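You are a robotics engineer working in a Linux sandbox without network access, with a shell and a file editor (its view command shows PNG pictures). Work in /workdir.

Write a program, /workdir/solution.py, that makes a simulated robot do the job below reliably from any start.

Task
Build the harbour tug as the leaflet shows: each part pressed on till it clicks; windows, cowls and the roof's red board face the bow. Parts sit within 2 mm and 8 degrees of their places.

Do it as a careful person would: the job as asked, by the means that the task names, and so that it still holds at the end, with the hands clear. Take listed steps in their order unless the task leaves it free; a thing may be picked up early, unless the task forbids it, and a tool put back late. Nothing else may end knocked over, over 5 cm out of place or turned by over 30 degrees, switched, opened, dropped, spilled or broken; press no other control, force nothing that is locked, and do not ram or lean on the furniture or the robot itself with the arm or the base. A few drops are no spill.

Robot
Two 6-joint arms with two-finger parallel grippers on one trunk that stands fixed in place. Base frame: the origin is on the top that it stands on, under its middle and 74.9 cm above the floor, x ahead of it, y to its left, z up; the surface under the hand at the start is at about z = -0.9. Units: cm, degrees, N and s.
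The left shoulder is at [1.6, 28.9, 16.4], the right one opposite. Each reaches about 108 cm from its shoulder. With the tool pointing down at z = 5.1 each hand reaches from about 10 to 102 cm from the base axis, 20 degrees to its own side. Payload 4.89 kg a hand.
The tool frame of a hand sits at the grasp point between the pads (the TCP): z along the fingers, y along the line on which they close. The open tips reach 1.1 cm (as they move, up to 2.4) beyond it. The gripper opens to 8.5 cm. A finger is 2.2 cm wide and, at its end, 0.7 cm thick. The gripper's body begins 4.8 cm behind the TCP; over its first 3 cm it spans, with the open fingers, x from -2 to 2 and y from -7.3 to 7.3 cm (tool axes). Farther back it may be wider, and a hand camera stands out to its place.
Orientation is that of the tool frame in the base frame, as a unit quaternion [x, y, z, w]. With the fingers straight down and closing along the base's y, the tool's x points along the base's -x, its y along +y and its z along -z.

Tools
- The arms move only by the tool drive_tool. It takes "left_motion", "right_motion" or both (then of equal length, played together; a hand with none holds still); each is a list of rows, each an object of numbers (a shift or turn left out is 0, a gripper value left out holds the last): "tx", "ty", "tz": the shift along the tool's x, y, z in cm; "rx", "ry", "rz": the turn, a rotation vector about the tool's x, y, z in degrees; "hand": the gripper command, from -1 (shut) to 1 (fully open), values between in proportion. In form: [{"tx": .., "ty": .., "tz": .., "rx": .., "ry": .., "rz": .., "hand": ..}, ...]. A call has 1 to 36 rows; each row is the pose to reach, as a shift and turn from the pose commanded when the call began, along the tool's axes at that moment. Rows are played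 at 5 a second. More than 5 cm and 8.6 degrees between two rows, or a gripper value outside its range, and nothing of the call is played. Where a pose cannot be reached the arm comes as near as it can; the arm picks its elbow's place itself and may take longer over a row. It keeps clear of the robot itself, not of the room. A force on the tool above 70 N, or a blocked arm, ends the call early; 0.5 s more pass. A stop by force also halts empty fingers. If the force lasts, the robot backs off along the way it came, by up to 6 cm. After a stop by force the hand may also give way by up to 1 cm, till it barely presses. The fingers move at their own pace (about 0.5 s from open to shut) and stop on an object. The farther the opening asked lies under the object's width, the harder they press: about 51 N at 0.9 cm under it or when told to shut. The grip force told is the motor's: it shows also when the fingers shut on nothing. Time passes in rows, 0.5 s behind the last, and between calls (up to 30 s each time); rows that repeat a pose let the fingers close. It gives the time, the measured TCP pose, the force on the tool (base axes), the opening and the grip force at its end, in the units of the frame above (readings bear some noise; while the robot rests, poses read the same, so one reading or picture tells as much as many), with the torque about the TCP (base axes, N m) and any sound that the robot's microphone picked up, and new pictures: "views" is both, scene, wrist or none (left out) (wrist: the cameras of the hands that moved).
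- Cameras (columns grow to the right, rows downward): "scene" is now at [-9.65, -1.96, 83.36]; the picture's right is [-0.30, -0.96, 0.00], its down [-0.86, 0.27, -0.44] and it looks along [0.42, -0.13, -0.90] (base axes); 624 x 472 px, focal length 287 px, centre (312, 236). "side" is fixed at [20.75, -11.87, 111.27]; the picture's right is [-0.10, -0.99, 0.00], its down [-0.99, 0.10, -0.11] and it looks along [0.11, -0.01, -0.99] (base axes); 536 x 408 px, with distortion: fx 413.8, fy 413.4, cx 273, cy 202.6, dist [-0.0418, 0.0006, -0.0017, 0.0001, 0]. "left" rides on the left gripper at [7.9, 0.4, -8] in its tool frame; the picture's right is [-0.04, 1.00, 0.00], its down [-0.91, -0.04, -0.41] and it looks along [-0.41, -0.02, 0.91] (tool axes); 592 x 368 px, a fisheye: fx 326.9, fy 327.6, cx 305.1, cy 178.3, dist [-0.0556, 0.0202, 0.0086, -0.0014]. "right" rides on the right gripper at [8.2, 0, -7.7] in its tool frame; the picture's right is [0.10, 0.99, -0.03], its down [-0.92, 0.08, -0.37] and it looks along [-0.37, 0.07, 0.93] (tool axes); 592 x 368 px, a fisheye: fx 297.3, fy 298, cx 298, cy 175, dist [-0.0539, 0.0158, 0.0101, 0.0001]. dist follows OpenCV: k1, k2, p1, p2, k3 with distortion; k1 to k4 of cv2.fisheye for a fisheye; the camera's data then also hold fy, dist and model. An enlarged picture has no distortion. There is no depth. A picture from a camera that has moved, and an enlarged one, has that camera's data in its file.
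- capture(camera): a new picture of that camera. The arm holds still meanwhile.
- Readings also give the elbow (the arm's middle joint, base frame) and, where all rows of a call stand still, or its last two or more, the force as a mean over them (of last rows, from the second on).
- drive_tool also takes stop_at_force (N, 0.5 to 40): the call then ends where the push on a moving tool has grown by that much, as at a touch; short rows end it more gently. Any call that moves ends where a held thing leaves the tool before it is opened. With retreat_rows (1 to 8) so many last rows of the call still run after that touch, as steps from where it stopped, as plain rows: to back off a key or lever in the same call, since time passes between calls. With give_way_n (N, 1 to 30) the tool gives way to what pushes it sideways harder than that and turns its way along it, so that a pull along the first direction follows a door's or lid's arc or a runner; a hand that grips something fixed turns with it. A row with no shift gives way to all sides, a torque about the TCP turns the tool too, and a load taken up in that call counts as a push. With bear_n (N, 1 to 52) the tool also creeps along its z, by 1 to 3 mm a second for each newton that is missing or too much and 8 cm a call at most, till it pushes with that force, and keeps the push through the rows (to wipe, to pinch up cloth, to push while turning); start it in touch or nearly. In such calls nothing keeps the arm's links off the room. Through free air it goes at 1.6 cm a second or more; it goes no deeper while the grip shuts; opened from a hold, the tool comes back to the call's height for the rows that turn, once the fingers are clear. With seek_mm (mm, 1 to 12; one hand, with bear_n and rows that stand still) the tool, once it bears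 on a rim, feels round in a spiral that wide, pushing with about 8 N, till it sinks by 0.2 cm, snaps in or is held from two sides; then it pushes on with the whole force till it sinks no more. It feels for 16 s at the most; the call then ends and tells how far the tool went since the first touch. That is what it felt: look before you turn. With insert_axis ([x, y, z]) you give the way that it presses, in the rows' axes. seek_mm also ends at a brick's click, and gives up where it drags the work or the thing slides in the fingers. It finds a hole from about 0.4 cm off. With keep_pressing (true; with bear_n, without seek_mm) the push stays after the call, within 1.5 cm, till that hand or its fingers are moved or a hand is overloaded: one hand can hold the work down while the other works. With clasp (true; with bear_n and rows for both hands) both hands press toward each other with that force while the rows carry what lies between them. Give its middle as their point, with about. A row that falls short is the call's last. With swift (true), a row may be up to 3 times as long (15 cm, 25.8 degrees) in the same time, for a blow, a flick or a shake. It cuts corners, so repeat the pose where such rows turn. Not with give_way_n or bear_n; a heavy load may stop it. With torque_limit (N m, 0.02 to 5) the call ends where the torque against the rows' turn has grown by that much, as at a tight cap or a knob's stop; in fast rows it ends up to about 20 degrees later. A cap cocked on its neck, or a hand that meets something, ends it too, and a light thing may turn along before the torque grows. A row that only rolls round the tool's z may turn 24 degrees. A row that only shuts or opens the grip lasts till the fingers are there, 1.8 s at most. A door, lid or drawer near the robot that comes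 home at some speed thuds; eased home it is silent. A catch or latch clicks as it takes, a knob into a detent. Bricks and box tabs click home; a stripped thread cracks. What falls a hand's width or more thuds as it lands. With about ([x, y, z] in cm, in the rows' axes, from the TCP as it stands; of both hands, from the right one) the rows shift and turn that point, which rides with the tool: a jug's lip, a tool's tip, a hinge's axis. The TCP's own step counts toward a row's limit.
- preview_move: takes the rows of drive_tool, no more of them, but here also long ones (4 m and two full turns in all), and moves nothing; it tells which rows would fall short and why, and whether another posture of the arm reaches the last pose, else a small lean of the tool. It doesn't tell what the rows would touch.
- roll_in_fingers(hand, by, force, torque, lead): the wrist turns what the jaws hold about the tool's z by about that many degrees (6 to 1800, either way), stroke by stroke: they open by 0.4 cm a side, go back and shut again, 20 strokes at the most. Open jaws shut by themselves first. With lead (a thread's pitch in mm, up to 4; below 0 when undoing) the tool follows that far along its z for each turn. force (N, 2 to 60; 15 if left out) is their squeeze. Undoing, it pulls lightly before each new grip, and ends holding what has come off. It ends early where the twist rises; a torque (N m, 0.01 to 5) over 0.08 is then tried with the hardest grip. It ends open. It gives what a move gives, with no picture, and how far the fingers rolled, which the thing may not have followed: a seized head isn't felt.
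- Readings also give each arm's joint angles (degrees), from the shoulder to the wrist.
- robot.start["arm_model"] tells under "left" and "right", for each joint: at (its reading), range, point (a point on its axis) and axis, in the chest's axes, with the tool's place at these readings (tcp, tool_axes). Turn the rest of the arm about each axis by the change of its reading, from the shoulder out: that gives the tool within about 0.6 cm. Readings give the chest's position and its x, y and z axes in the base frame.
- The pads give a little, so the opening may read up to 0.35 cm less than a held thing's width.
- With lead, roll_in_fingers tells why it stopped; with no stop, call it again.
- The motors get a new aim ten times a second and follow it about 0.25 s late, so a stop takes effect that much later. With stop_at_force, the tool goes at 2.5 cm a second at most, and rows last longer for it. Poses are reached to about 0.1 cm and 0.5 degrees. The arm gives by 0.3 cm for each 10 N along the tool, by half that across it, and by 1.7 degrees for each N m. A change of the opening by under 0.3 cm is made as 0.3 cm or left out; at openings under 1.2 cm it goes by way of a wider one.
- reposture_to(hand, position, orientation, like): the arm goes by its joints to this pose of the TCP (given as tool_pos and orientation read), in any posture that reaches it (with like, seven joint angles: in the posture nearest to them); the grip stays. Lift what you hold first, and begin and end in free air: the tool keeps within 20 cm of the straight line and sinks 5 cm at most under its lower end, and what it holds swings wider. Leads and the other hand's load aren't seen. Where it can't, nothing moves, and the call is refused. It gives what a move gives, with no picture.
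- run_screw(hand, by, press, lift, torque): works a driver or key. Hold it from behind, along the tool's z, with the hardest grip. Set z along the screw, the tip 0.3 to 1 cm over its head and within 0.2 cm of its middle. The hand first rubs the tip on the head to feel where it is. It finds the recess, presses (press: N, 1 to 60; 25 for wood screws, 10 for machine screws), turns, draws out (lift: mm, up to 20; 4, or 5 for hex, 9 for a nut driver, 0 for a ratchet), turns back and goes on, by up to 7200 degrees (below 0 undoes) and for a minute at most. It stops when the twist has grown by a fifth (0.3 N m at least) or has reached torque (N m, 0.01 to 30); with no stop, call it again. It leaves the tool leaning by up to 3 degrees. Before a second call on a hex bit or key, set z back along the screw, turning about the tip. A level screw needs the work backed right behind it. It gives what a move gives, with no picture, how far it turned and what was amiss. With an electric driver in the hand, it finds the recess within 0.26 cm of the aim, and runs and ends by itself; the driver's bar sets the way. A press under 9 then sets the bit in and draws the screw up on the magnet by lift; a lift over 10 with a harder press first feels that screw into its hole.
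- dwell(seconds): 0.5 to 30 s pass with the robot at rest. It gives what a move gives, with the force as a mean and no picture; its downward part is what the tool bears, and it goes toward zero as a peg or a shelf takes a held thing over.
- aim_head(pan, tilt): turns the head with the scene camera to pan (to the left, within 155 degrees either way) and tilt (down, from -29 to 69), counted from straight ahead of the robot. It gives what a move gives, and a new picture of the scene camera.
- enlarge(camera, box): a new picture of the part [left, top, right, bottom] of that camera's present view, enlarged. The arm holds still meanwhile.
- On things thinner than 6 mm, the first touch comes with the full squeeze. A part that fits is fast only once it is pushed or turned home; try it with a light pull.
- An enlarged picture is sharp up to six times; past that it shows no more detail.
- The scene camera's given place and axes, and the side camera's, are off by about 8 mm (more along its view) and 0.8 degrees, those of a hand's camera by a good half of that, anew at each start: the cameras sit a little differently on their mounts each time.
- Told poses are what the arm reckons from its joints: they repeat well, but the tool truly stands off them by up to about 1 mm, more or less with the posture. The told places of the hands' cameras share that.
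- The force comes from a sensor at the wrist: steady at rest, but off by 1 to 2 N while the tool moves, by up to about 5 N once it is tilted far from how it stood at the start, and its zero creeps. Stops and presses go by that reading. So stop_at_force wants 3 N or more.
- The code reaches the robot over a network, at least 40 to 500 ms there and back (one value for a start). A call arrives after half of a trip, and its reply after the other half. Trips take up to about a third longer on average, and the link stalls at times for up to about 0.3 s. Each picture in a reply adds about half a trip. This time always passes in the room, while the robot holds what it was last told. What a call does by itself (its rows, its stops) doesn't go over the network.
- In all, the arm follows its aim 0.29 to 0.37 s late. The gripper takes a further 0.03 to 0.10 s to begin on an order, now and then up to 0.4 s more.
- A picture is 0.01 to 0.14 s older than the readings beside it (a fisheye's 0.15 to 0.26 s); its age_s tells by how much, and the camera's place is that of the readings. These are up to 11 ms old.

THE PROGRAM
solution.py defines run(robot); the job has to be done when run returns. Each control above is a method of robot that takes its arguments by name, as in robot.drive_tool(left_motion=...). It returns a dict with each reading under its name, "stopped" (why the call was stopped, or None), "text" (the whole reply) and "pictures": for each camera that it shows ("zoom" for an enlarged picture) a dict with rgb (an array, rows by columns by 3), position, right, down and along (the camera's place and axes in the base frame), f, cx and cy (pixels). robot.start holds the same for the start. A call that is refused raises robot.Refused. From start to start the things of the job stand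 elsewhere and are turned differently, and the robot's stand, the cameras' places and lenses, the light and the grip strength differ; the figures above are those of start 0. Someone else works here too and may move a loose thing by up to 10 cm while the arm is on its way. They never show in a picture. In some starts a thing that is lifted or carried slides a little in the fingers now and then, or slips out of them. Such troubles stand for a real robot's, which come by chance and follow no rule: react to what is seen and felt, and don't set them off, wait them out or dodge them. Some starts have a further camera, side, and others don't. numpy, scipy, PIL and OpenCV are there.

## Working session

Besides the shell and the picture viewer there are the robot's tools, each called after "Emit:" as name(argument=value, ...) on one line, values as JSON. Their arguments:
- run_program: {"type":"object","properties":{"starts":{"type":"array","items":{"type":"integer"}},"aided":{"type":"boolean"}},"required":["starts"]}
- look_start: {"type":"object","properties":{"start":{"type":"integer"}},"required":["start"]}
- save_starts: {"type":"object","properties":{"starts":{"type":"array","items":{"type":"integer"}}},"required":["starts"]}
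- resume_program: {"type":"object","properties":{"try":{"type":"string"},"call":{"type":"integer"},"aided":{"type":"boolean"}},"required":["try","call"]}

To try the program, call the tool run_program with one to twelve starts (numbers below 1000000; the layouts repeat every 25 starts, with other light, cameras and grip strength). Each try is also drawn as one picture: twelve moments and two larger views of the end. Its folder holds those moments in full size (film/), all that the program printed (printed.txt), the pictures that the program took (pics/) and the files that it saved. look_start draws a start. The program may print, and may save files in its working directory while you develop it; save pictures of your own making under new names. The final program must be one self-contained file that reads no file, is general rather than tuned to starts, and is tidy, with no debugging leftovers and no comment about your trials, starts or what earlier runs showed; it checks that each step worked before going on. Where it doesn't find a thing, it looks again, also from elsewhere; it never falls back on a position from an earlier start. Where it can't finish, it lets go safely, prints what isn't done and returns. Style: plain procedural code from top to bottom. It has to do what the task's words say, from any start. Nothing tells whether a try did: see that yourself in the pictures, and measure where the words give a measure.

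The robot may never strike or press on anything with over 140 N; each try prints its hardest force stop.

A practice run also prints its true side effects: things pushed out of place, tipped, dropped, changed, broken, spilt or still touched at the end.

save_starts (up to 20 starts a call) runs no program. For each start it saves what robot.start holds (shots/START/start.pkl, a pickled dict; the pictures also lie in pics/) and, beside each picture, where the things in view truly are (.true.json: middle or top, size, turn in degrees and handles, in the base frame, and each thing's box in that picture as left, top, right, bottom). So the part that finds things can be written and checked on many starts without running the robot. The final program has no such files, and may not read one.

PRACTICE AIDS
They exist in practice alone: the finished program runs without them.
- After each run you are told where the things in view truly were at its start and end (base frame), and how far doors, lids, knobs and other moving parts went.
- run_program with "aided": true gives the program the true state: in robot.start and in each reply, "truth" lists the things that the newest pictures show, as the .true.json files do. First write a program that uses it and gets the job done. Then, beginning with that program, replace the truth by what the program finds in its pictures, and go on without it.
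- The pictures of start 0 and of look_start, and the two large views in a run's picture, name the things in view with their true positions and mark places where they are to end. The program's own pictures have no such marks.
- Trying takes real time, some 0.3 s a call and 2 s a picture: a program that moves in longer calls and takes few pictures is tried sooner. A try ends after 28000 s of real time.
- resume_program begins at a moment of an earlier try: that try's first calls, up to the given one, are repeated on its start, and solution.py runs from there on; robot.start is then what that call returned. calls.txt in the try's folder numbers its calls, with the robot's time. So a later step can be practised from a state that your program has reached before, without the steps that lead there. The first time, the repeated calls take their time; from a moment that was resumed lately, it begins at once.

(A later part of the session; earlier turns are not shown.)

```bash
cd /workdir && cat src/d_model.py src/e_edges.py src/f_arm.py src/g_room.py
```

```text
def faces_and_edges(points):
    """A convex solid's triangles with their planes, and its edges with the two triangles that meet there."""
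    hull = ConvexHull(points)
    edges = [(*np.delete(corners, k), i, j)
             for i, corners in enumerate(hull.simplices) for k, j in enumerate(hull.neighbors[i])
             if i < j and hull.equations[i, :3] @ hull.equations[j, :3] < .9999]
    return hull.simplices, hull.equations, np.array(edges)


def cast(model, start, ends):
    """For each line from start to an end, the share of its length at which it enters each solid."""
    height = model.planes[:, :3] @ start + model.planes[:, 3]
    rate = (ends - start) @ model.planes[:, :3].T + 1e-12
    t = -height / rate
    enter = np.maximum.reduceat(np.where(rate < 0, t, -np.inf), model.first_plane, axis=1)
    leave = np.minimum.reduceat(np.where(rate > 0, t, np.inf), model.first_plane, axis=1)
    return np.where((enter < leave) & (leave > 0), enter, np.inf)


def build_model(solids, scale=1., spacing=.12):
    """Samples a shape's edges and surface, for matching it to pictures."""
    planes, edge, skin, bounds = [], [], [], []
    patch = sum(ConvexHull(points * scale).area for _, points in solids) / 2000
    for number, (_, points) in enumerate(solids):
        points = points * scale
        triangles, faces, edges = faces_and_edges(points)
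        planes.append(np.unique(faces.round(4), axis=0))
        bounds.append((points.min(0), points.max(0)))
        for a, b, i, j in edges:
            along = points[b] - points[a]
            count = int(norm(along) / spacing + RANDOM.random())
            edge += [(*points[a] + along * (k + .5) / count, *unit(along), *faces[i, :3], *faces[j, :3], number)
                     for k in range(count)]
        a, b, c = points[triangles].swapaxes(0, 1)
        area = norm(np.cross(b - a, c - a), axis=1).cumsum() / 2
        marks = np.arange(.5, area[-1] / patch)
        k = np.searchsorted(area, marks * patch)
        u, v = np.sqrt(marks * .7549 % 1)[:, None], (marks * .5698 % 1)[:, None]
        skin.append(np.c_[a[k] * (1 - u) + u * (b[k] * (1 - v) + c[k] * v), faces[k, :3], 0 * k + number])
    edge, skin = np.array(edge), RANDOM.permutation(np.vstack(skin))
    corners = np.vstack([points for _, points in solids]) * scale
    model = Record(planes=np.vstack(planes), first_plane=np.cumsum([0] + [len(p) for p in planes[:-1]]),
                   solids=[(colour, points * scale) for colour, points in solids], bounds=np.array(bounds),
                   corners=corners[ConvexHull(corners).vertices], middle=(corners.min(0) + corners.max(0)) / 2,
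                   edge=edge[:, :3], tangent=edge[:, 3:6], flanks=edge[:, 6:12].reshape(-1, 2, 3),
                   edge_solid=edge[:, 12].astype(int))
    model.radius = norm(corners - model.middle, axis=1).max()
    model.crease = angle(model.flanks[:, 0], model.flanks[:, 1]) > 35
    outside = (skin[:, :3] + .005 * skin[:, 3:6]) @ model.planes[:, :3].T + model.planes[:, 3]
    skin = skin[np.maximum.reduceat(outside, model.first_plane, axis=1).min(1) > 0]
    model.skin, model.normal, model.skin_solid = skin[:, :3], skin[:, 3:6], skin[:, 6].astype(int)
    model.area = len(skin) * patch
    return model


# ---------------------------------------------------------------- fitting models to edges

HALF = 12


def to_pixels(view, points):
    """Pixel places of points that are given in the camera's frame."""
    return points[..., :2] / np.maximum(points[..., 2:], .1) * view.f + view.centre


def pixels(view, points):
    return to_pixels(view, (points - view.pose[:3, 3]) @ view.pose[:3, :3])


def sample(image, at):
    at = at.astype(np.float32)
    return cv2.remap(image, at[..., 0], at[..., 1], cv2.INTER_LINEAR, borderMode=cv2.BORDER_REPLICATE)


def blurred(view, sigma):
    sigma = 2 ** (round(2 * np.log2(max(sigma, 1))) / 2)
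    if sigma not in view.blurs:
        view.blurs[sigma] = cv2.GaussianBlur(np.sqrt(view.rgb.astype(np.float32) + 10), (0, 0), sigma)
    return view.blurs[sigma], sigma


def trace(model, T, view, reach, others=(), most=350):
    """Edge strength in a picture along short lines across the model's visible edges.

    Each line has 2 * HALF + 1 samples and spans the reach to either side. slope tells by how many
    samples each edge moves for a nudge of the model about its middle.
    """
    local = inv(view.pose) @ T
    eye = inv(local)[:3, 3]
    facing = np.einsum('nkj,nj->nk', model.flanks, unit(eye - model.edge)) > 0
    k = np.flatnonzero(np.where(model.crease, facing.any(1), facing[:, 0] != facing[:, 1]))
    at = to_pixels(view, carry(local, model.edge[k]))
    k = k[((at > 4) & (at < np.array(view.rgb.shape[1::-1]) - 5)).all(1)]
    k = k[np.linspace(0, len(k) - 1, min(len(k), 2 * most)).astype(int)]
    proud = model.edge[k] + .012 * unit(model.flanks[k].sum(1)) + .05 * unit(eye - model.edge[k])
    seen = cast(model, eye, proud).min(1) > 1
    for other, U in others:
        into = inv(U) @ T
        seen &= cast(other, spot(into, eye), carry(into, proud)).min(1) > 1
    k = k[seen]
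    if len(k) == 0:
        return None
    points = carry(local, model.edge[k])
    at = to_pixels(view, points)
    along = unit(to_pixels(view, points + .01 * model.tangent[k] @ local[:3, :3].T) - at)
    across = along[:, ::-1] * (1, -1)
    pitch = max(reach * view.f / points[:, 2].mean() / HALF, .5)
    image, sigma = blurred(view, pitch)
    line = at[:, None] + across[:, None] * pitch * np.arange(-HALF, HALF + 1)[:, None]
    a, b, c, d = (sample(image, line + sigma * (i * across + 1.5 * j * along)[:, None])
                  for i in (1, -1) for j in (1, -1))
    contrast = np.maximum(norm(a + b - c - d, axis=2) - norm(a - b + c - d, axis=2), 0) / 2
    normal = np.c_[across, -(across * points[:, :2]).sum(1) / points[:, 2]] @ view.pose[:3, :3].T
    normal *= view.f / points[:, 2:] / pitch
    lever = (model.edge[k] - model.middle) @ T[:3, :3].T
    return Record(index=k, at=at, across=across, pitch=pitch, strength=contrast / (contrast + 1.),
                  slope=np.c_[normal, np.cross(lever, normal)])


def nearest_edges(strength, expected, width):
    """Per line, the place of the edge that best matches the expected place, and how well it does."""
    left, mid, right = strength[:, :-2], strength[:, 1:-1], strength[:, 2:]
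    place = np.arange(1 - HALF, HALF) + np.clip((right - left) / (4 * mid - 2 * left - 2 * right + 1e-6), -.5, .5)
    merit = mid * ((mid >= left) & (mid > right)) * np.exp(-.5 * ((place - expected[:, None]) / width) ** 2)
    best = np.arange(len(merit)), merit.argmax(1)
    return place[best], merit[best]


def fit_edges(model, T, views, slack, reaches, others=()):
    """Moves a model onto its edges in the views; slack is how far each of the six axes is expected to be off.

    Returns the pose and the share of the visible edges that the pictures bear out.
    """
    stiffness, total, support = np.diag(1 / np.square(slack)), np.zeros(6), 0.
    for reach in reaches:
        traces = [t for t in (trace(model, T, view, reach, others) for view in views) if t]
        if not traces:
            return T, 0.
        slope, strength = np.vstack([t.slope for t in traces]), np.vstack([t.strength for t in traces])
        table = np.pad(strength, ((0, 0), (1, 1))).ravel()
        rows = np.arange(len(slope)) * (2 * HALF + 3)
        step, spread = np.zeros(6), inv(slope.T @ slope / len(slope) / (.3 * HALF) ** 2 + stiffness)
        for _ in range(6):
            steps = RANDOM.multivariate_normal(step, spread, 500, method='eigh', check_valid='ignore')
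            steps[:2] = step, np.zeros(6)
            merit = table[np.clip(steps @ slope.T + HALF + 1.5, 0, 2 * HALF + 2).astype(np.int32) + rows].mean(1)
            merit -= .002 * np.square((steps + total) / slack).sum(1)
            elite = steps[np.argsort(-merit)[:25]]
            step = elite[0]
            spread = (elite - step).T @ (elite - step) / 40
        for width in (2, 1.5, 1.5):
            place, merit = nearest_edges(strength, slope @ step, width)
            weighted = slope.T * merit * 40 / len(slope)
            step = np.linalg.solve(weighted @ slope + stiffness, weighted @ place - stiffness @ total)
        T, total = nudge(step, spot(T, model.middle)) @ T, total + step
        support = np.minimum(merit / .25, 1).mean()
    return T, support


# ---------------------------------------------------------------- the arms and what is in their way
# A box is a pose whose three axes are stretched to its half sizes.

SIDE = {'left': 1, 'right': -1}
OTHER = {'left': 'right', 'right': 'left'}
DOWN = pose(np.diag([-1., 1, -1]), np.zeros(3))
BASE_X, BASE_Y, SHOULDER_Z = 6., 42., 16.4
UPPER_ARM, FOREARM, WRIST_ASIDE, WRIST_AHEAD, HAND = 42.5, 39.2, 13.4, 10., 24.2
JOINT_RANGE = np.array([(-120, 120), (-85, 105), (14, 160), (-60, 265), (12, 166), (-171, 171)])
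EMPTY, FULL_OPENING, PAD_HALF, PAD_LENGTH = .15, 8.53, 1.1, 3.75


def chain(link, start, end, count, radius):
    return [(link, *point, radius) for point in np.linspace(start, end, count)]


# Balls that cover the left arm: link, middle in the link's frame, radius.
BALLS = np.array(chain(0, (0, 0, -13), (0, 0, -13), 1, 8.2) + chain(0, (0, 0, -8), (0, 0, 2), 3, 6.4)
                 + chain(0, (0, -6, 0), (0, -15.5, 0), 3, 6.6) + chain(1, (0, -13.8, 6), (0, -13.8, 37), 7, 5.3)
                 + chain(2, (0, -15.5, 0), (0, -.7, 0), 4, 6.6) + chain(2, (0, -.7, 6), (0, -.7, 34), 7, 4.4)
                 + chain(3, (0, 1.5, 0), (0, -9, 0), 4, 4.5) + chain(3, (-2.5, -13.4, 0), (6, -13.4, 0), 3, 4.5)
                 + chain(4, (0, 0, -26.5), (0, 0, -13), 5, 4.3))
MOVING_BALLS, LOWER_BALLS, WRIST_BALLS = range(7, len(BALLS)), slice(0, 18), slice(29, None)


def link_frames(hand, q):
    """Frames of turret, upper arm, forearm, wrist and tool for joint angles (... x 6)."""
    m, q = SIDE[hand], np.moveaxis(np.asarray(q, float), -1, 0)
    turret = shift((BASE_X, m * BASE_Y, SHOULDER_Z)) @ turn(Z, -m * q[0])
    upper = turret @ turn(Y, q[1])
    fore = upper @ shift(UPPER_ARM * Z) @ turn(Y, q[2])
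    wrist = fore @ shift(FOREARM * Z) @ turn(Y, -q[3])
    tool = (wrist @ shift((WRIST_AHEAD, -m * WRIST_ASIDE, 0)) @ turn(X, m * (q[4] - 90)) @ turn(Z, m * q[5])
            @ DOWN @ shift(HAND * Z))
    return np.stack([turret, upper, fore, wrist, tool], -3)


def tool_at(hand, q):
    return link_frames(hand, q)[..., 4, :, :]


def joints_for(hand, T):
    """Joint angles, elbow up, for tool poses; NaN where a pose is out of reach."""
    m = SIDE[hand]
    x, y, z = np.moveaxis(spot(T, -HAND * Z) - (BASE_X, m * BASE_Y, SHOULDER_Z), -1, 0)
    out = np.sqrt(np.maximum(x * x + y * y - WRIST_ASIDE ** 2, 0))
    heading = np.degrees(np.arctan2(y, x) + np.arctan2(m * WRIST_ASIDE, out))
    R = turn(Z, -heading) @ T @ DOWN
    pitch, roll = np.arctan2(R[..., 0, 2], R[..., 2, 2]), np.arctan2(R[..., 1, 0], R[..., 1, 1])
    lean = -np.arcsin(np.clip(R[..., 1, 2], -1, 1))
    u, v = out - WRIST_AHEAD * np.cos(pitch), z + WRIST_AHEAD * np.sin(pitch)
    elbow = np.arccos(np.clip((u * u + v * v - UPPER_ARM ** 2 - FOREARM ** 2) / (2 * UPPER_ARM * FOREARM), -1, 1))
    shoulder = np.arctan2(u, v) - np.arctan2(FOREARM * np.sin(elbow), UPPER_ARM + FOREARM * np.cos(elbow))
    q = np.stack([-m * heading, *np.degrees([shoulder, elbow, shoulder + elbow - pitch, np.pi / 2 + m * lean, m * roll])], -1)
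    fine = ((q >= JOINT_RANGE[:, 0]) & (q <= JOINT_RANGE[:, 1])).all(-1) & (out > 12)
    return np.where(fine[..., None], q, np.nan)


def ball_middles(hand, frames):
    links = frames[..., BALLS[:, 0].astype(int), :3, :]
    return np.einsum('...bij,bj->...bi', links, np.c_[BALLS[:, 1:4] * (1, SIDE[hand], 1), np.ones(len(BALLS))])


def box(low, high):
    low, high = np.asarray(low, float), np.asarray(high, float)
    return pose(np.eye(3) * np.abs(high - low)[..., None] / 2, (low + high) / 2)


def bar(start, end, side, half_side, half_other):
    """A box between two points."""
    along = np.subtract(end, start) / 2
    return pose(np.c_[along, side * half_side, unit(np.cross(along, side)) * half_other], start + along)


def grown(boxes, margin):
    out = boxes.copy()
    out[..., :3, :3] *= 1 + margin / norm(boxes[..., :3, :3], axis=-2, keepdims=True)
    return out


def tip_reach(opening):
    """How far the finger tips lie beyond the grasp point."""
    return np.sqrt(5.75 ** 2 - (opening / 2 - .57) ** 2) - 3.3


def finger_boxes(narrow, wide):
    """The room that the fingers take up between two openings."""
    a, b, near, far = narrow / 2, wide / 2, tip_reach(wide), tip_reach(narrow)
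    finger = np.array([box((-PAD_HALF, a, near - PAD_LENGTH), (PAD_HALF, b + .78, far)),
                       box((-.8, a + .7, near - PAD_LENGTH), (.8, b + 1.35, far - .6)),
                       bar((0, b + .9, near - 1.25), (0, b + 2.7, near - 4.6), X, 1.1, .55),
                       box((-1.5, a + .05, near - 6), (1.5, b + 2.9, far - 3.6)),
                       bar((0, b + 2.2, near - 5), (0, 6.2, -8), X, 2, 1.1)])
    return np.concatenate([finger, turn(Z, 180) @ finger])


PALM = np.array([box((-2.2, -4, -10), (2.2, 4, -4.6)), box((-2.2, -7.5, -9.7), (2.2, 7.5, -6.5)),
                 box((-6, -3.2, -12.5), (3.9, 3.2, -7.4)), box((3.5, -2.1, -12.5), (10.4, 2.3, -7))])


def hand_boxes(narrow, wide):
    return np.concatenate([finger_boxes(narrow, wide), PALM])


def point_gaps(points, boxes):
    """Distances from points (... x 3) to each of the boxes."""
    half = norm(boxes[:, :3, :3], axis=1)
    axes = boxes[:, :3, :3] / half[:, None]
    local = points @ axes.transpose(1, 0, 2).reshape(3, -1) - np.einsum('bi,bij->bj', boxes[:, :3, 3], axes).ravel()
    return norm(np.maximum(np.abs(local.reshape(points.shape[:-1] + half.shape)) - half, 0), axis=-1)


def near_boxes(points, radius, boxes):
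    low, high = points.min(0) - radius, points.max(0) + radius
    span = np.abs(boxes[:, :3, :3]).sum(2)
    return boxes[((boxes[:, :3, 3] + span > low) & (boxes[:, :3, 3] - span < high)).all(1)]


def box_gaps(T, boxes, fixed, far):
    """For each of the poses T, the gap (up to far) between boxes that ride on it and fixed boxes."""
    gaps = np.full(len(T), float(far))
    for own in boxes:
        live = np.flatnonzero(gaps > -1)
        if not len(live):
            break
        moved, radius = T[live] @ own, norm(own[:3, :3]) + far
        near = near_boxes(moved[:, :3, 3], radius, fixed)
        i, j = np.nonzero(point_gaps(moved[:, :3, 3], near) < radius)
        a, b = moved[i, :3, :3].swapaxes(1, 2), near[j, :3, :3].swapaxes(1, 2)
        axes = unit(np.concatenate([a, b, np.cross(a[:, :, None], b[:, None]).reshape(-1, 9, 3)], 1))
        spans = np.abs(axes @ np.concatenate([a, b, (moved[i] - near[j])[:, None, :3, 3]], 1).swapaxes(1, 2))
        apart = np.where(norm(axes, axis=2) > .5, spans[..., 6] - spans[..., :6].sum(2), -np.inf)
        np.minimum.at(gaps, live[i], apart.max(1))
    return gaps


def ball_gaps(middles, fixed, far):
    """For each posture, the gap (up to far) between the arm's balls and fixed boxes."""
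    gaps = np.full(len(middles), float(far))
    for b in MOVING_BALLS:
        near = near_boxes(middles[:, b], BALLS[b, 4] + far + 1, fixed)
        gaps = np.minimum(gaps, point_gaps(middles[:, b], near).min(1, initial=99) - BALLS[b, 4] - 1)
    return gaps


def self_gaps(hand, frames, load, far):
    """Gaps of an arm to itself, to the trunk and to the other arm, beyond the room that the robot keeps there anyway."""
    resting = link_frames(OTHER[hand], world.rest[OTHER[hand]])
    middles, others, radii = ball_middles(hand, frames), ball_middles(OTHER[hand], resting), BALLS[:, 4]
    boxes = np.concatenate([grown(TRUNK, -1.5), resting[4] @ grown(hand_boxes(0, FULL_OPENING), 3)])
    gaps = np.minimum(box_gaps(frames[:, 4], load, boxes, far), ball_gaps(middles, boxes, far))
    for b in MOVING_BALLS:
        gaps = np.minimum(gaps, (cdist(middles[:, b], others) - radii).min(1) - radii[b] - 3)
    apart = norm(middles[:, WRIST_BALLS, None] - middles[:, None, LOWER_BALLS], axis=3) - radii[LOWER_BALLS]
    gaps = np.minimum(gaps, (apart.min(2) - radii[WRIST_BALLS]).min(1) - 2.3)
    balls = np.concatenate([middles[:, :25], np.broadcast_to(others, middles.shape)], 1)
    local = (balls - frames[:, 4, None, :3, 3]) @ frames[:, 4, :3, :3]
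    reach = np.r_[radii[:25], radii] + 1.7
    i, j = np.nonzero(norm(local + 4 * Z, axis=2) < reach + 16 + far)
    np.minimum.at(gaps, i, point_gaps(local[i, j], load).min(1) - reach[j])
    return gaps


def hull_solids():
    """The hull without its pegs: plinth, body and rail."""
    line = np.c_[RAIL, np.zeros(len(RAIL))]
    out = np.cross(Z, unit(np.gradient(line, axis=0))) * RAIL_WIDTH / 2
    out[[0, -1]] = -X * RAIL_WIDTH / 2, X * RAIL_WIDTH / 2
    posts = np.stack([line + side * out + height * Z for side in (1, -1) for height in (0, RAIL_HEIGHT)], 1)
    rail = pair([('white', posts[k:k + 2].reshape(-1, 3)) for k in range(len(line) - 1)])
    outline = np.vstack([line, line * (1, -1, 1)])
    body = [('black', np.vstack([outline - .05 * Z, outline * .9 - 2.6 * Z])), ('deck', np.vstack([outline, outline - .1 * Z]))]
    return PLINTH + body + rail


def hull_boxes():
    line = np.c_[RAIL, np.full(len(RAIL), (RAIL_HEIGHT - 2.6) / 2)]
    sides = [bar(a * mirror, b * mirror, Z, (RAIL_HEIGHT + 2.6) / 2, RAIL_WIDTH / 2 + .03)
             for a, b in zip(line, line[1:]) for mirror in ((1, 1, 1), (1, -1, 1))]
    deck = [box((a[0], -(a[1] + b[1]) / 2, -2.6), (b[0], (a[1] + b[1]) / 2, 0)) for a, b in zip(line, line[1:])]
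    rest = [box(points.min(0), points.max(0)) for _, points in PLINTH + HULL_PEGS]
    return pose(np.eye(3) * world.scale, np.zeros(3)) @ np.array(sides + deck + rest)


TRUNK = np.array([box((-6.5, -6.5, -2), (6.5, 6.5, 16)), box((-14, -4, 16), (4, 4, 90))])
PLATES = np.array([box((BASE_X - 10, m * BASE_Y - 10, -1.5), (BASE_X + 10, m * BASE_Y + 10, 0)) for m in (1, -1)])


def bench_boxes(slack):
    """Table, walls, shelf and its brackets, seen from the hull's place on the bench; slack is the doubt about it."""
    brackets = [bar((44, y, 50), (20, y, 68), Y, 2 + slack, 1.5) for y in (46, -50)]
    return np.array([box((-60, -90, -20), (60, 120, -DECK_HEIGHT * world.scale - BOARD_HEIGHT)),
                     box((43.5, -90, -20), (60, 120, 120)), box((-60, -90, -20), (60, slack - 61, 120)),
                     box((13.5, -90, 64.5), (60, 120, 120))] + brackets)


def leaflet_boxes(left, right):
    """The leaflet and its stand, from the ends of its lower edge."""
    side = unit(left - right)
    back, middle, half = np.cross(side, Z), (left + right) / 2, norm(left - right) / 2 + .5
    return np.array([bar(middle + (1 + behind) * back, middle + 17 * back + 26 * Z, side, half, 1.2) for behind in (0, 5, 10)])


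def part_boxes(kind):
    bounds = world.kit[kind].bounds[:len(KIT[kind][0])]
    return box(bounds[:, 0], bounds[:, 1])


def obstacles(without=None):
    """Boxes round all that the arms have to keep clear of."""
    loose = [grown(part.pose @ part_boxes(part.kind), .1) for part in world.loose if part is not without]
    built = [world.hull @ seat.pose @ part_boxes(seat.kind) for seat in world.seats if seat.filled]
    return np.concatenate([*world.room.values(), world.hull @ world.hull_boxes, *loose, *built])


def clearance(hand, q, load, fixed, far=2.5):
    """How far arm, hand and load stay from everything, for each set of joint angles."""
    gaps = np.full(len(q), -9.)
    k = np.flatnonzero(np.isfinite(q[:, 0]))
    if len(k):
        frames = link_frames(hand, q[k])
        gaps[k] = box_gaps(frames[:, 4], load, fixed, far)
        frames, k = frames[gaps[k] > -1], k[gaps[k] > -1]
    if len(k):
        own = 3 * (self_gaps(hand, frames, load, far / 3) + world.daring)
        gaps[k] = np.min([gaps[k], ball_gaps(ball_middles(hand, frames), fixed, far), own], axis=0)
    return gaps
```

```bash
cd /workdir && cat src/h_move.py src/i_look.py
```

```text
# ---------------------------------------------------------------- moving

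class Trouble(Exception):
    """A step did not go as planned."""


class NoWay(Trouble):
    """The arm cannot get there, and has not moved."""


class Fast(Trouble):
    """A part does not come off its peg with a light pull."""


class GiveUp(Exception):
    """The job cannot be finished."""


def tool(hand):
    return pose(Rotation.from_quat(world.reading[hand + '_orientation']).as_matrix(), world.reading[hand + '_tool_pos'])


def joints(hand):
    return np.delete(world.reading[hand + '_joint angles'], 2)


def opening(hand):
    return float(np.clip(world.reading[hand + '_width'], 0, FULL_OPENING))


def force(hand):
    return np.array(world.reading[hand + '_force'])


def load_boxes(hand, width=None):
    """The hand, on its way to an opening, with what it holds."""
    boxes = hand_boxes(*sorted((opening(hand), opening(hand) if width is None else width)))
    if world.held and world.held.hand == hand:
        boxes = np.concatenate([boxes, world.held.pose @ part_boxes(world.held.kind)])
    return boxes


def rows_for(start, path):
    steps = inv(start) @ path
    return [dict(zip(('tx', 'ty', 'tz', 'rx', 'ry', 'rz'), row)) for row in np.c_[steps[:, :3, 3], rotation_vector(steps)].tolist()]


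def drive(hand, path, width=None, **options):
    """Plays tool poses, one a row, and tells whether all of them were played."""
    start, path = tool(hand), np.array(path)
    while len(path):
        turns = np.maximum.accumulate(norm(rotation_vector(inv(start) @ path), axis=1))
        rows = rows_for(start, path[turns < 150][:36])
        if width is not None:
            rows[0]['hand'] = float(np.clip(2 * width / FULL_OPENING - 1, -1, 1))
        world.reading = world.robot.drive_tool(**{hand + '_motion': rows}, **options)
        heard = ' '.join(line for line in world.reading['text'].splitlines() if line.startswith('heard'))
        world.clicks += heard.count('snap') + heard.count('click') - heard.count('pop')
        if world.held and opening(world.held.hand) < EMPTY:
            world.dropped, world.held = world.held, None
            raise Trouble(f'the {world.dropped.kind} slipped out of the fingers')
        if world.reading['stopped']:
            return False
        start, path = path[len(rows) - 1], path[len(rows):]
    return True


def line(A, B, step):
    """Poses along the straight way from A to B."""
    vector, way = rotation_vector(inv(A) @ B), B[:3, 3] - A[:3, 3]
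    share = np.linspace(0, 1, int(max(norm(way) / step, norm(vector) / 6)) + 2)[1:]
    return shift(share[:, None] * way) @ A @ turn(unit(vector), share * norm(vector))


def slide(hand, goal, step=1., **options):
    """Moves straight to a pose and lets the arm settle there."""
    return drive(hand, [*line(tool(hand), goal, step), goal], **options)


def is_at(hand, goal, tolerance):
    return norm(tool(hand)[:3, 3] - goal[:3, 3]) < tolerance and norm(rotation_vector(inv(goal) @ tool(hand))) < 3


def leg(hand, a, b):
    """Joint angles along the way from a to b, with the tool about a cm from one to the next."""
    T = tool_at(hand, np.linspace(a, b, 9))
    length = norm(np.diff(T[:, :3, 3], axis=0), axis=1).sum() + np.abs(b - a).max() / 5
    return np.linspace(a, b, int(length / 1.3) + 3)


def find_routes(hand, goal, load, fixed):
    """Yields chains of postures between which the arm can go straight in its joints.

    The plain ones come first; then trees are grown from both ends, and back along the way that the arm came, till they
    meet. The farther from the ends, the more room is kept.
    """
    ends = np.array([joints(hand), goal])
    end_gaps = clearance(hand, ends, load, fixed)
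    if end_gaps[1] < -.2:
        return
    T = tool_at(hand, ends)

    def is_free(q, room):
        U = tool_at(hand, q)
        away = cdist(U[:, :3, 3], T[:, :3, 3])
        needed = np.minimum((np.minimum(.6 * end_gaps, end_gaps) - .1 + .06 * room * away).min(1), room)
        return (clearance(hand, q, load, fixed) >= needed) & ((norm(joints_for(hand, U) - q, axis=1) < 1) | (away[:, 0] < 2))

    def is_open(route, room):
        q = np.vstack([leg(hand, a, b) for a, b in zip(route, route[1:])])
        return bool(is_free(q[::5], room).all() and is_free(q, room).all())

    lifted = [joints_for(hand, shift(height * Z) @ T) for height in (3, 6, 10, 15)]
    for between in [[]] + [[lifted[i][0], lifted[j][1]] for i, j in sorted(product(range(4), repeat=2), key=sum)]:
        route = [ends[0]] + [q for q in between if np.isfinite(q[0])] + [ends[1]]
        if is_open(route, 2):
            yield route
            break
    trees = [[[ends[0]]], [[ends[1]]]]
    for q in world.trail[hand][:-9:-1]:
        if is_open([trees[0][-1][-1], q], 1):
            trees[0].append(trees[0][-1] + [q])
    for step, room in enumerate(np.linspace(2, -.5, 500).clip(.6)):
        tree, mates = trees[step % 2], trees[1 - step % 2]
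        around = ends[0] + RANDOM.random((5, 6)) * (ends[1] - ends[0]) if step % 4 < 2 else tree[RANDOM.integers(len(tree))][-1]
        aims = around + RANDOM.normal(0, min(9 + step / 8, 25), (5, 6))
        aim = aims[np.abs(tool_at(hand, aims)[:, 2, 3] - min(T[:, 2, 3].max() + 3, 30)).argmin()]
        branch = min(tree, key=lambda branch: norm(branch[-1] - aim))
        q = leg(hand, branch[-1], aim)
        count = is_free(q, room).cumprod().sum()
        if count > 2:
            tree.append(branch + [q[count * 3 // 4]])
            mate = min(mates, key=lambda branch: norm(branch[-1] - tree[-1][-1]))
            if is_open([tree[-1][-1], mate[-1]], room):
                route = (tree[-1] + mate[::-1])[::(-1) ** step]
                for k in range(len(route) - 2, 0, -1):
                    if is_open([route[k - 1], route[k + 1]], room):
                        del route[k]
                yield route


def choose_route(hand, goal, load, fixed):
    """A route to a posture. Where it passes near the robot's own body, the robot is asked whether it can follow it."""
    for route in islice(find_routes(hand, goal, load, fixed), 4):
        frames = link_frames(hand, np.vstack([leg(hand, a, b) for a, b in zip(route, route[1:])]))
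        rows = rows_for(tool(hand), frames[np.linspace(1, len(frames) - 1, 20).astype(int), 4])
        if self_gaps(hand, frames, load, 3).min() > 2.5 or 'short' not in world.robot.preview_move(**{hand + '_motion': rows})['text']:
            return route
    raise NoWay('the arm has no free way')


def travel(hand, goal, width=None):
    """Takes the arm through free air to a posture, slowing down at corners and near things."""
    load, fixed, path = load_boxes(hand, width), obstacles(), []
    if width is not None and clearance(hand, joints(hand)[None], load, fixed)[0] < .3:
        travel(hand, goal)
        drive(hand, [tool(hand)], width)
        return
    route = choose_route(hand, goal, load, fixed)
    world.trail[hand] += route[1:]
    for a, b in zip(route, route[1:]):
        q = leg(hand, a, b)
        T = tool_at(hand, q)
        steps = inv(T[:-1]) @ T[1:]
        rows = np.maximum(norm(steps[:, :3, 3], axis=1) / 4.2, norm(rotation_vector(steps), axis=1) / 7.5)
        from_end = np.minimum(rows.cumsum(), rows[::-1].cumsum()[::-1])
        pace = np.minimum(.3 + .5 * from_end, .3 + .3 * clearance(hand, q[1:], load, fixed)).clip(.3, 1)
        rows = np.r_[0, (rows / pace).cumsum()]
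        share = np.interp(np.linspace(0, rows[-1], int(rows[-1]) + 2)[1:], rows, np.linspace(0, 1, len(q)))
        path += list(tool_at(hand, a + share[:, None] * (b - a)))
    if not (drive(hand, path + path[-1:], width) and is_at(hand, path[-1], 1)):
        raise Trouble('the arm was stopped on its way')


def use(hand):
    """Sends the other arm to its resting place."""
    other = OTHER[hand]
    if np.abs(joints(other) - world.rest[other]).max() > 2:
        travel(other, world.rest[other])


def draw_back():
    """Brings both hands from wherever they are to just ahead of their own shoulders."""
    for hand in SIDE:
        x, y, _ = tool(hand)[:3, 3]
        slide(hand, shift(min(36 - x, 0) * X) @ tool(hand), 3)
    for hand in SIDE:
        slide(hand, shift((35, SIDE[hand] * 30, 30)) @ DOWN, 3)
        world.rest[hand] = joints(hand)


def park(hand, shun=None):
    """Moves an arm to rest where it least hinders the other one's work at a point or, if none is given, around the hull."""
    m, other = SIDE[hand], OTHER[hand]
    use(hand)
    places = np.array(list(product(range(18, 46, 3), range(20, 56, 2), [32] if shun is None else (32, 44, 56)))) * (1, m, 1)
    q = joints_for(hand, shift(places) @ DOWN)
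    free = clearance(hand, q, hand_boxes(0, FULL_OPENING), obstacles(), 4) > 3
    ground = np.array(list(product((15, 30, 45), (0, m * 15), [5])) if shun is None else [shun])
    work = joints_for(other, shift(np.vstack([ground, ground + 15 * Z])) @ DOWN)
    work = work[np.isfinite(work[:, 0])]
    if free.any() and len(work):
        air = ball_middles(other, link_frames(other, work)).reshape(-1, 3)
        own = np.concatenate([ball_middles(hand, link_frames(hand, q[free]))[:, 4:], places[free, None] + 5 * CORNERS + 5 * Z], 1)
        crowding = [np.log(np.exp(-cdist(points, air) / 5).sum()) for points in own]
        goal = q[free][(crowding + .02 * places[free, 2]).argmin()]
        travel(hand, goal)
        world.rest[hand] = goal


# ---------------------------------------------------------------- looking

GAZE = turn(Y, -15)


def camera_pose(picture):
    axes = Rotation.from_matrix(np.c_[picture['right'], picture['down'], picture['along']]).as_matrix()
    return pose(axes, picture['position'])


def photograph(hand, target, radius):
    """An enlarged picture, by the hand's camera, of a ball round the target."""
    lens = world.robot.start['pictures'][hand]
    local = spot(inv(tool(hand) @ world.mount[hand] @ world.mount_error[hand]), target)
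    size = np.array(lens['rgb'].shape[1::-1])
    half = np.clip(lens['f'] * np.arctan(radius / norm(local)), 20, size.min() / 2)
    middle = (lens['cx'], lens['cy']) + lens['f'] * np.radians(angle(local, Z)) * unit(local[:2])
    middle = np.clip(middle, half, size - half)
    picture = world.robot.enlarge(camera=hand, box=np.r_[middle - half, middle + half].round().tolist())['pictures']['zoom']
    told = camera_pose(picture)
    return Record(rgb=picture['rgb'], f=picture['f'], centre=np.array([picture['cx'], picture['cy']]) - .5, told=told,
                  pose=told @ world.mount_error[hand], blurs={}, hand=hand, tool=told @ inv(world.mount[hand]), opening=opening(hand),
                  joints={h: joints(h) for h in SIDE})


def is_in_sight(hand, q, eye, target, radius, fixed):
    """Whether neither the room nor the arms stand between a camera and its target."""
    ray = target + np.linspace(radius / 2, norm(eye - target) - 8, 30)[:, None] * unit(eye - target)
    balls = [ball_middles(h, link_frames(h, angles)) for h, angles in ((hand, q), (OTHER[hand], world.rest[OTHER[hand]]))]
    fixed = np.concatenate([TRUNK, fixed])
    fixed = fixed[point_gaps(target, fixed) > radius / 2 - 3]
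    return point_gaps(ray, fixed).min() > .4 and all((cdist(ray, b) > BALLS[:, 4] + 1).all() for b in balls)


def look(hand, target, radius, distance=22., tilt=0., unlike=(), twist=0.):
    """Takes the hand's camera to where it sees the target, and takes a picture.

    It keeps near the given distance and tilt from straight above. It looks from another side than the
    views in unlike did and, as far as twist asks, is turned differently from them.
    """
    use(hand)
    grid = np.array(list(product(range(0, 360, 30), (1, 13, 25, 37, 49), range(0, 360, 30), (.8, 1, 1.25, 1.6))), float)
    bearing, lean, roll, stretch = grid.T
    eyes = shift(target) @ turn(Z, bearing) @ turn(Y, lean) @ turn(Z, roll) @ shift(distance * stretch[:, None] * Z) @ DOWN
    q = joints_for(hand, eyes @ inv(shift(world.mount[hand][:3, 3]) @ GAZE))
    cost = np.abs(lean - tilt) / 20 + 4 * np.abs(stretch - 1) + np.abs(q - joints(hand)).max(1) / 120 + np.abs(q[:, 4] - 90) / 100
    for view in unlike:
        cost += 3 * np.maximum(1 - angle(eyes[:, :3, 3] - target, view.pose[:3, 3] - target) / 45, 0)
        cost += twist * np.maximum(1 - angle(eyes[:, :3, 1], view.tool[:3, 1]) / 70, 0)
    order = np.argsort(cost)[:np.isfinite(cost).sum()]
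    fixed, failures = obstacles(), 0
    width = None if world.held else FULL_OPENING
    for first in range(0, len(order), 80):
        batch = order[first:first + 80]
        for k in batch[clearance(hand, q[batch], load_boxes(hand, width), fixed) > 2]:
            if failures < 4 and is_in_sight(hand, q[k], eyes[k, :3, 3], target, radius, fixed):
                try:
                    travel(hand, q[k], width)
                    return photograph(hand, target, radius)
                except NoWay:
                    failures += 1
    return None


def nearer_hand(point):
    return 'left' if point[1] > 0 else 'right'


def ground_map(view, low, high, height, density):
    """The picture as laid on a level plane, with x along the columns, and which of it the picture covers."""
    x, y = np.meshgrid(*(np.arange(a, b, 1 / density) for a, b in zip(low, high)))
    at = pixels(view, np.stack([x, y, 0 * x + height], -1))
    smooth = cv2.GaussianBlur(view.rgb, (0, 0), max(.35 * view.f / (view.pose[2, 3] - height) / density, .3))
    return sample(smooth, at).astype(np.float32), ((at > 0) & (at < np.array(view.rgb.shape[1::-1]) - 1)).all(-1)


# ---------------------------------------------------------------- the hull, and the cameras' true places

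def model_boat():
    """Models of the boat as far as it is built: all of it, its body, and the pegs and parts that stand on the body."""
    fittings = HULL_PEGS + [(colour, points + seat.pose[:3, 3] / world.scale) for seat in world.seats if seat.filled
                            for colour, points in KIT[seat.kind][0] + KIT[seat.kind][1] if colour != 'hole']
    world.hull_model = build_model(hull_solids() + fittings, world.scale, .3)
    world.body_model = build_model(hull_solids(), world.scale, 5)
    world.peg_model = build_model(fittings, world.scale)
    world.hull_boxes = hull_boxes()


def hand_cover(view):
    """What hides things from a hand's camera: the fingers, and the part between them."""
    faces = inv(finger_boxes(view.opening, view.opening))[:, :3]
    planes = np.concatenate([faces, -faces], 1).reshape(-1, 4) - (0, 0, 0, 1)
    cover = [(Record(planes=planes, first_plane=np.arange(0, len(planes), 6)), view.tool)]
    if world.held and world.held.hand == view.hand:
        cover.append((world.kit[world.held.kind], view.tool @ world.held.pose))
    return cover


def spot_hull(view, height):
    """The hull's rough pose, from where the bright line of its rail shows best."""
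    low, density, half = np.array([0, -50]), 3, 63
    image, seen = ground_map(view, low, (65, 50), height + RAIL_HEIGHT, density)
    ridges = cv2.morphologyEx(np.log(image.min(2) + 10), cv2.MORPH_TOPHAT, np.ones((5, 5))) * seen
    ridges = np.pad(cv2.GaussianBlur(np.minimum(ridges, .7), (0, 0), .8), half)
    outline = np.c_[np.vstack([RAIL, RAIL[::-1] * (1, -1)]), np.zeros(2 * len(RAIL))]
    best = (-np.inf, None)
    for yaw, size in product(np.arange(0, 360, 3.), (.92, .96, 1, 1.04)):
        drawing = np.zeros((2 * half + 1, 2 * half + 1), np.float32)
        corners = carry(turn(Z, yaw), outline)[:, :2] * size * density + half
        cv2.polylines(drawing, [(corners * 16).astype(np.int32)], True, 1, shift=4)
        match = cv2.matchTemplate(ridges, (drawing - cv2.GaussianBlur(drawing, (0, 0), 2.5)) / drawing.sum(), cv2.TM_CCORR)
        _, merit, _, place = cv2.minMaxLoc(match)
        if merit > best[0]:
            eye, seen_at = view.pose[:3, 3], np.r_[low + np.divide(place, density), height]
            best = merit, shift(eye + (seen_at - eye) * world.scale / size) @ turn(Z, yaw)
    return best[1]


def find_hull(hand):
    """The hull's rough pose, as seen from high above."""
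    views = []
    for tilt, y in ((13, 0), (25, 8), (25, -8), (37, 0)):
        view = look(hand, np.array([32., y, 4]), 28, 42, tilt, views)
        if view:
            views.append(view)
            T, support = fit_edges(world.hull_model, spot_hull(view, world.hull[2, 3]), [view],
                                   (.5, .5, 1, .003, .003, .03), (1.2, .7, .4))
            if support > .55:
                return T
    raise Trouble('the hull is not to be seen')


def fit_pegs(view, doubt):
    """The hull's pose as one picture shows it, and the support for it."""
    fits, cover = [], hand_cover(view)
    for reaches in ((), (doubt, .3), (2 * doubt, doubt, .4)):
        T, _ = fit_edges(world.hull_model, world.hull, [view], (doubt, doubt, doubt, .005, .005, .03 * doubt), reaches, cover)
        fits.append(fit_edges(world.peg_model, T, [view], (.1, .1, .2, .005, .005, .005), (.25, .12), cover + [(world.body_model, T)]))
    return max(fits, key=lambda fit: fit[1])


def match_pegs(view, doubt):
    """Points on the pegs' edges, each with the line in the picture on which it is seen."""
    view.pose = view.told @ world.mount_error[view.hand]
    T, support = fit_pegs(view, doubt)
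    if support < .5:
        return None
    edges = trace(world.peg_model, T, view, .12, [(world.body_model, T)])
    place, merit = nearest_edges(edges.strength, np.zeros(len(edges.at)), 2)
    return Record(view=view, points=world.peg_model.edge[edges.index] / world.scale, across=edges.across,
                  at=edges.at + edges.across * (place * edges.pitch)[:, None], weight=np.sqrt(150 * merit / merit.sum()))


def adjust(matches, touches, guess):
    """Solves for the hull's pose, the kit's scale and the errors of both cameras' mounts.

    Each arm, and each of its postures, is allowed a small shift of its own.
    """
    hands, origin = list(SIDE), np.zeros(3)
    slack = np.r_[3, 3, 3, .001, .001, .05, .04, np.tile([.5, .5, 1, .01, .01, .01, .04, .04, .04], 2),
                  np.full(3 * len(matches), .025)]

    def unpack(x):
        x = x * slack
        arms = dict(zip(hands, x[7:25].reshape(2, 9)))
        return nudge(x[:6], guess[:3, 3]) @ guess, .98 + x[6], arms, x[25:].reshape(-1, 3)

    def misfit(x):
        hull, scale, arms, postures = unpack(x)
        errors = [x]
        for match, posture in zip(matches, postures):
            arm = arms[match.view.hand]
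            camera = shift(arm[6:] + posture) @ match.view.told @ nudge(arm[:6], origin)
            off = ((to_pixels(match.view, carry(inv(camera) @ hull, match.points * scale)) - match.at) * match.across).sum(1)
            errors.append(off * match.weight)
        errors.append([(height + arms[hand][8] - hull[2, 3] - PEG * scale) / .025 for hand, height in touches.items()])
        return np.concatenate(errors)

    world.hull, world.scale, arms, _ = unpack(least_squares(misfit, np.zeros(len(slack)), method='lm').x)
    world.mount_error = {hand: nudge(arms[hand][:6], origin) for hand in hands}
    model_boat()


def touch_deck(hand):
    """The height of the largest peg's top, as the shut fingers feel it."""
    top = spot(world.hull, np.array([2, 0, PEG]) * world.scale)
    above = shift(top + (tip_reach(0) + 2) * Z) @ DOWN
    travel(hand, joints_for(hand, above), 0)
    if slide(hand, shift(-4 * Z) @ above, .12, stop_at_force=4):
        raise Trouble('the deck is not where it seemed to be')
    drive(hand, [tool(hand)] * 5, bear_n=3)
    height = tool(hand)[2, 3] - tip_reach(0)
    slide(hand, shift(2 * Z) @ above)
    return height


def calibrate():
    """Measures the hull from several sides with each hand's camera, and by touch."""
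    guess = levelled(world.hull, shift(world.hull[:3, 3]))
    matches, touches = [], {}
    for hand in SIDE:
        views, found = [], 0
        for x, distance, tilt in 2 * [(-7, 28, 13), (8, 24, 13), (-11, 21, 37), (9, 21, 37), (-6, 18, 25), (-10, 24, 37)]:
            view = look(hand, spot(world.hull, x * X), .32 * distance, distance, tilt, views[-4:], twist=3)
            match = view and match_pegs(view, .9 if found < 3 else .4)
            views += [view] if view else []
            if match:
                matches.append(match)
                found += 1
                if found == 4:
                    touches[hand] = touch_deck(hand)
                adjust(matches, touches, guess)
            if found == 6:
                break
        if found < 4:
            raise Trouble('the pegs on the deck are not to be seen')
        world.grey[hand] = peg_grey(views)
    adjust([match for match in (match_pegs(old.view, .3) for old in matches) if match], touches, guess)


def track_hull(hand):
    """Measures anew where the hull stands."""
    known = world.hull
    for _ in range(3):
        views = [view for view in (look(hand, spot(world.hull, x * X), 9, 27, 13) for x in (-8, 8)) if view]
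        if views:
            T = levelled(max((fit_pegs(view, .9) for view in views), key=lambda fit: fit[1])[0], known)
            T, support = fit_edges(world.peg_model, T, views, (.2, .2, .02, 1e-4, 1e-4, .01), (.3, .15), [(world.body_model, T)])
            if support > .5:
                world.hull = levelled(T, known)
                return
        world.hull = levelled(find_hull(hand), known)
    raise Trouble('the hull cannot be measured')
```

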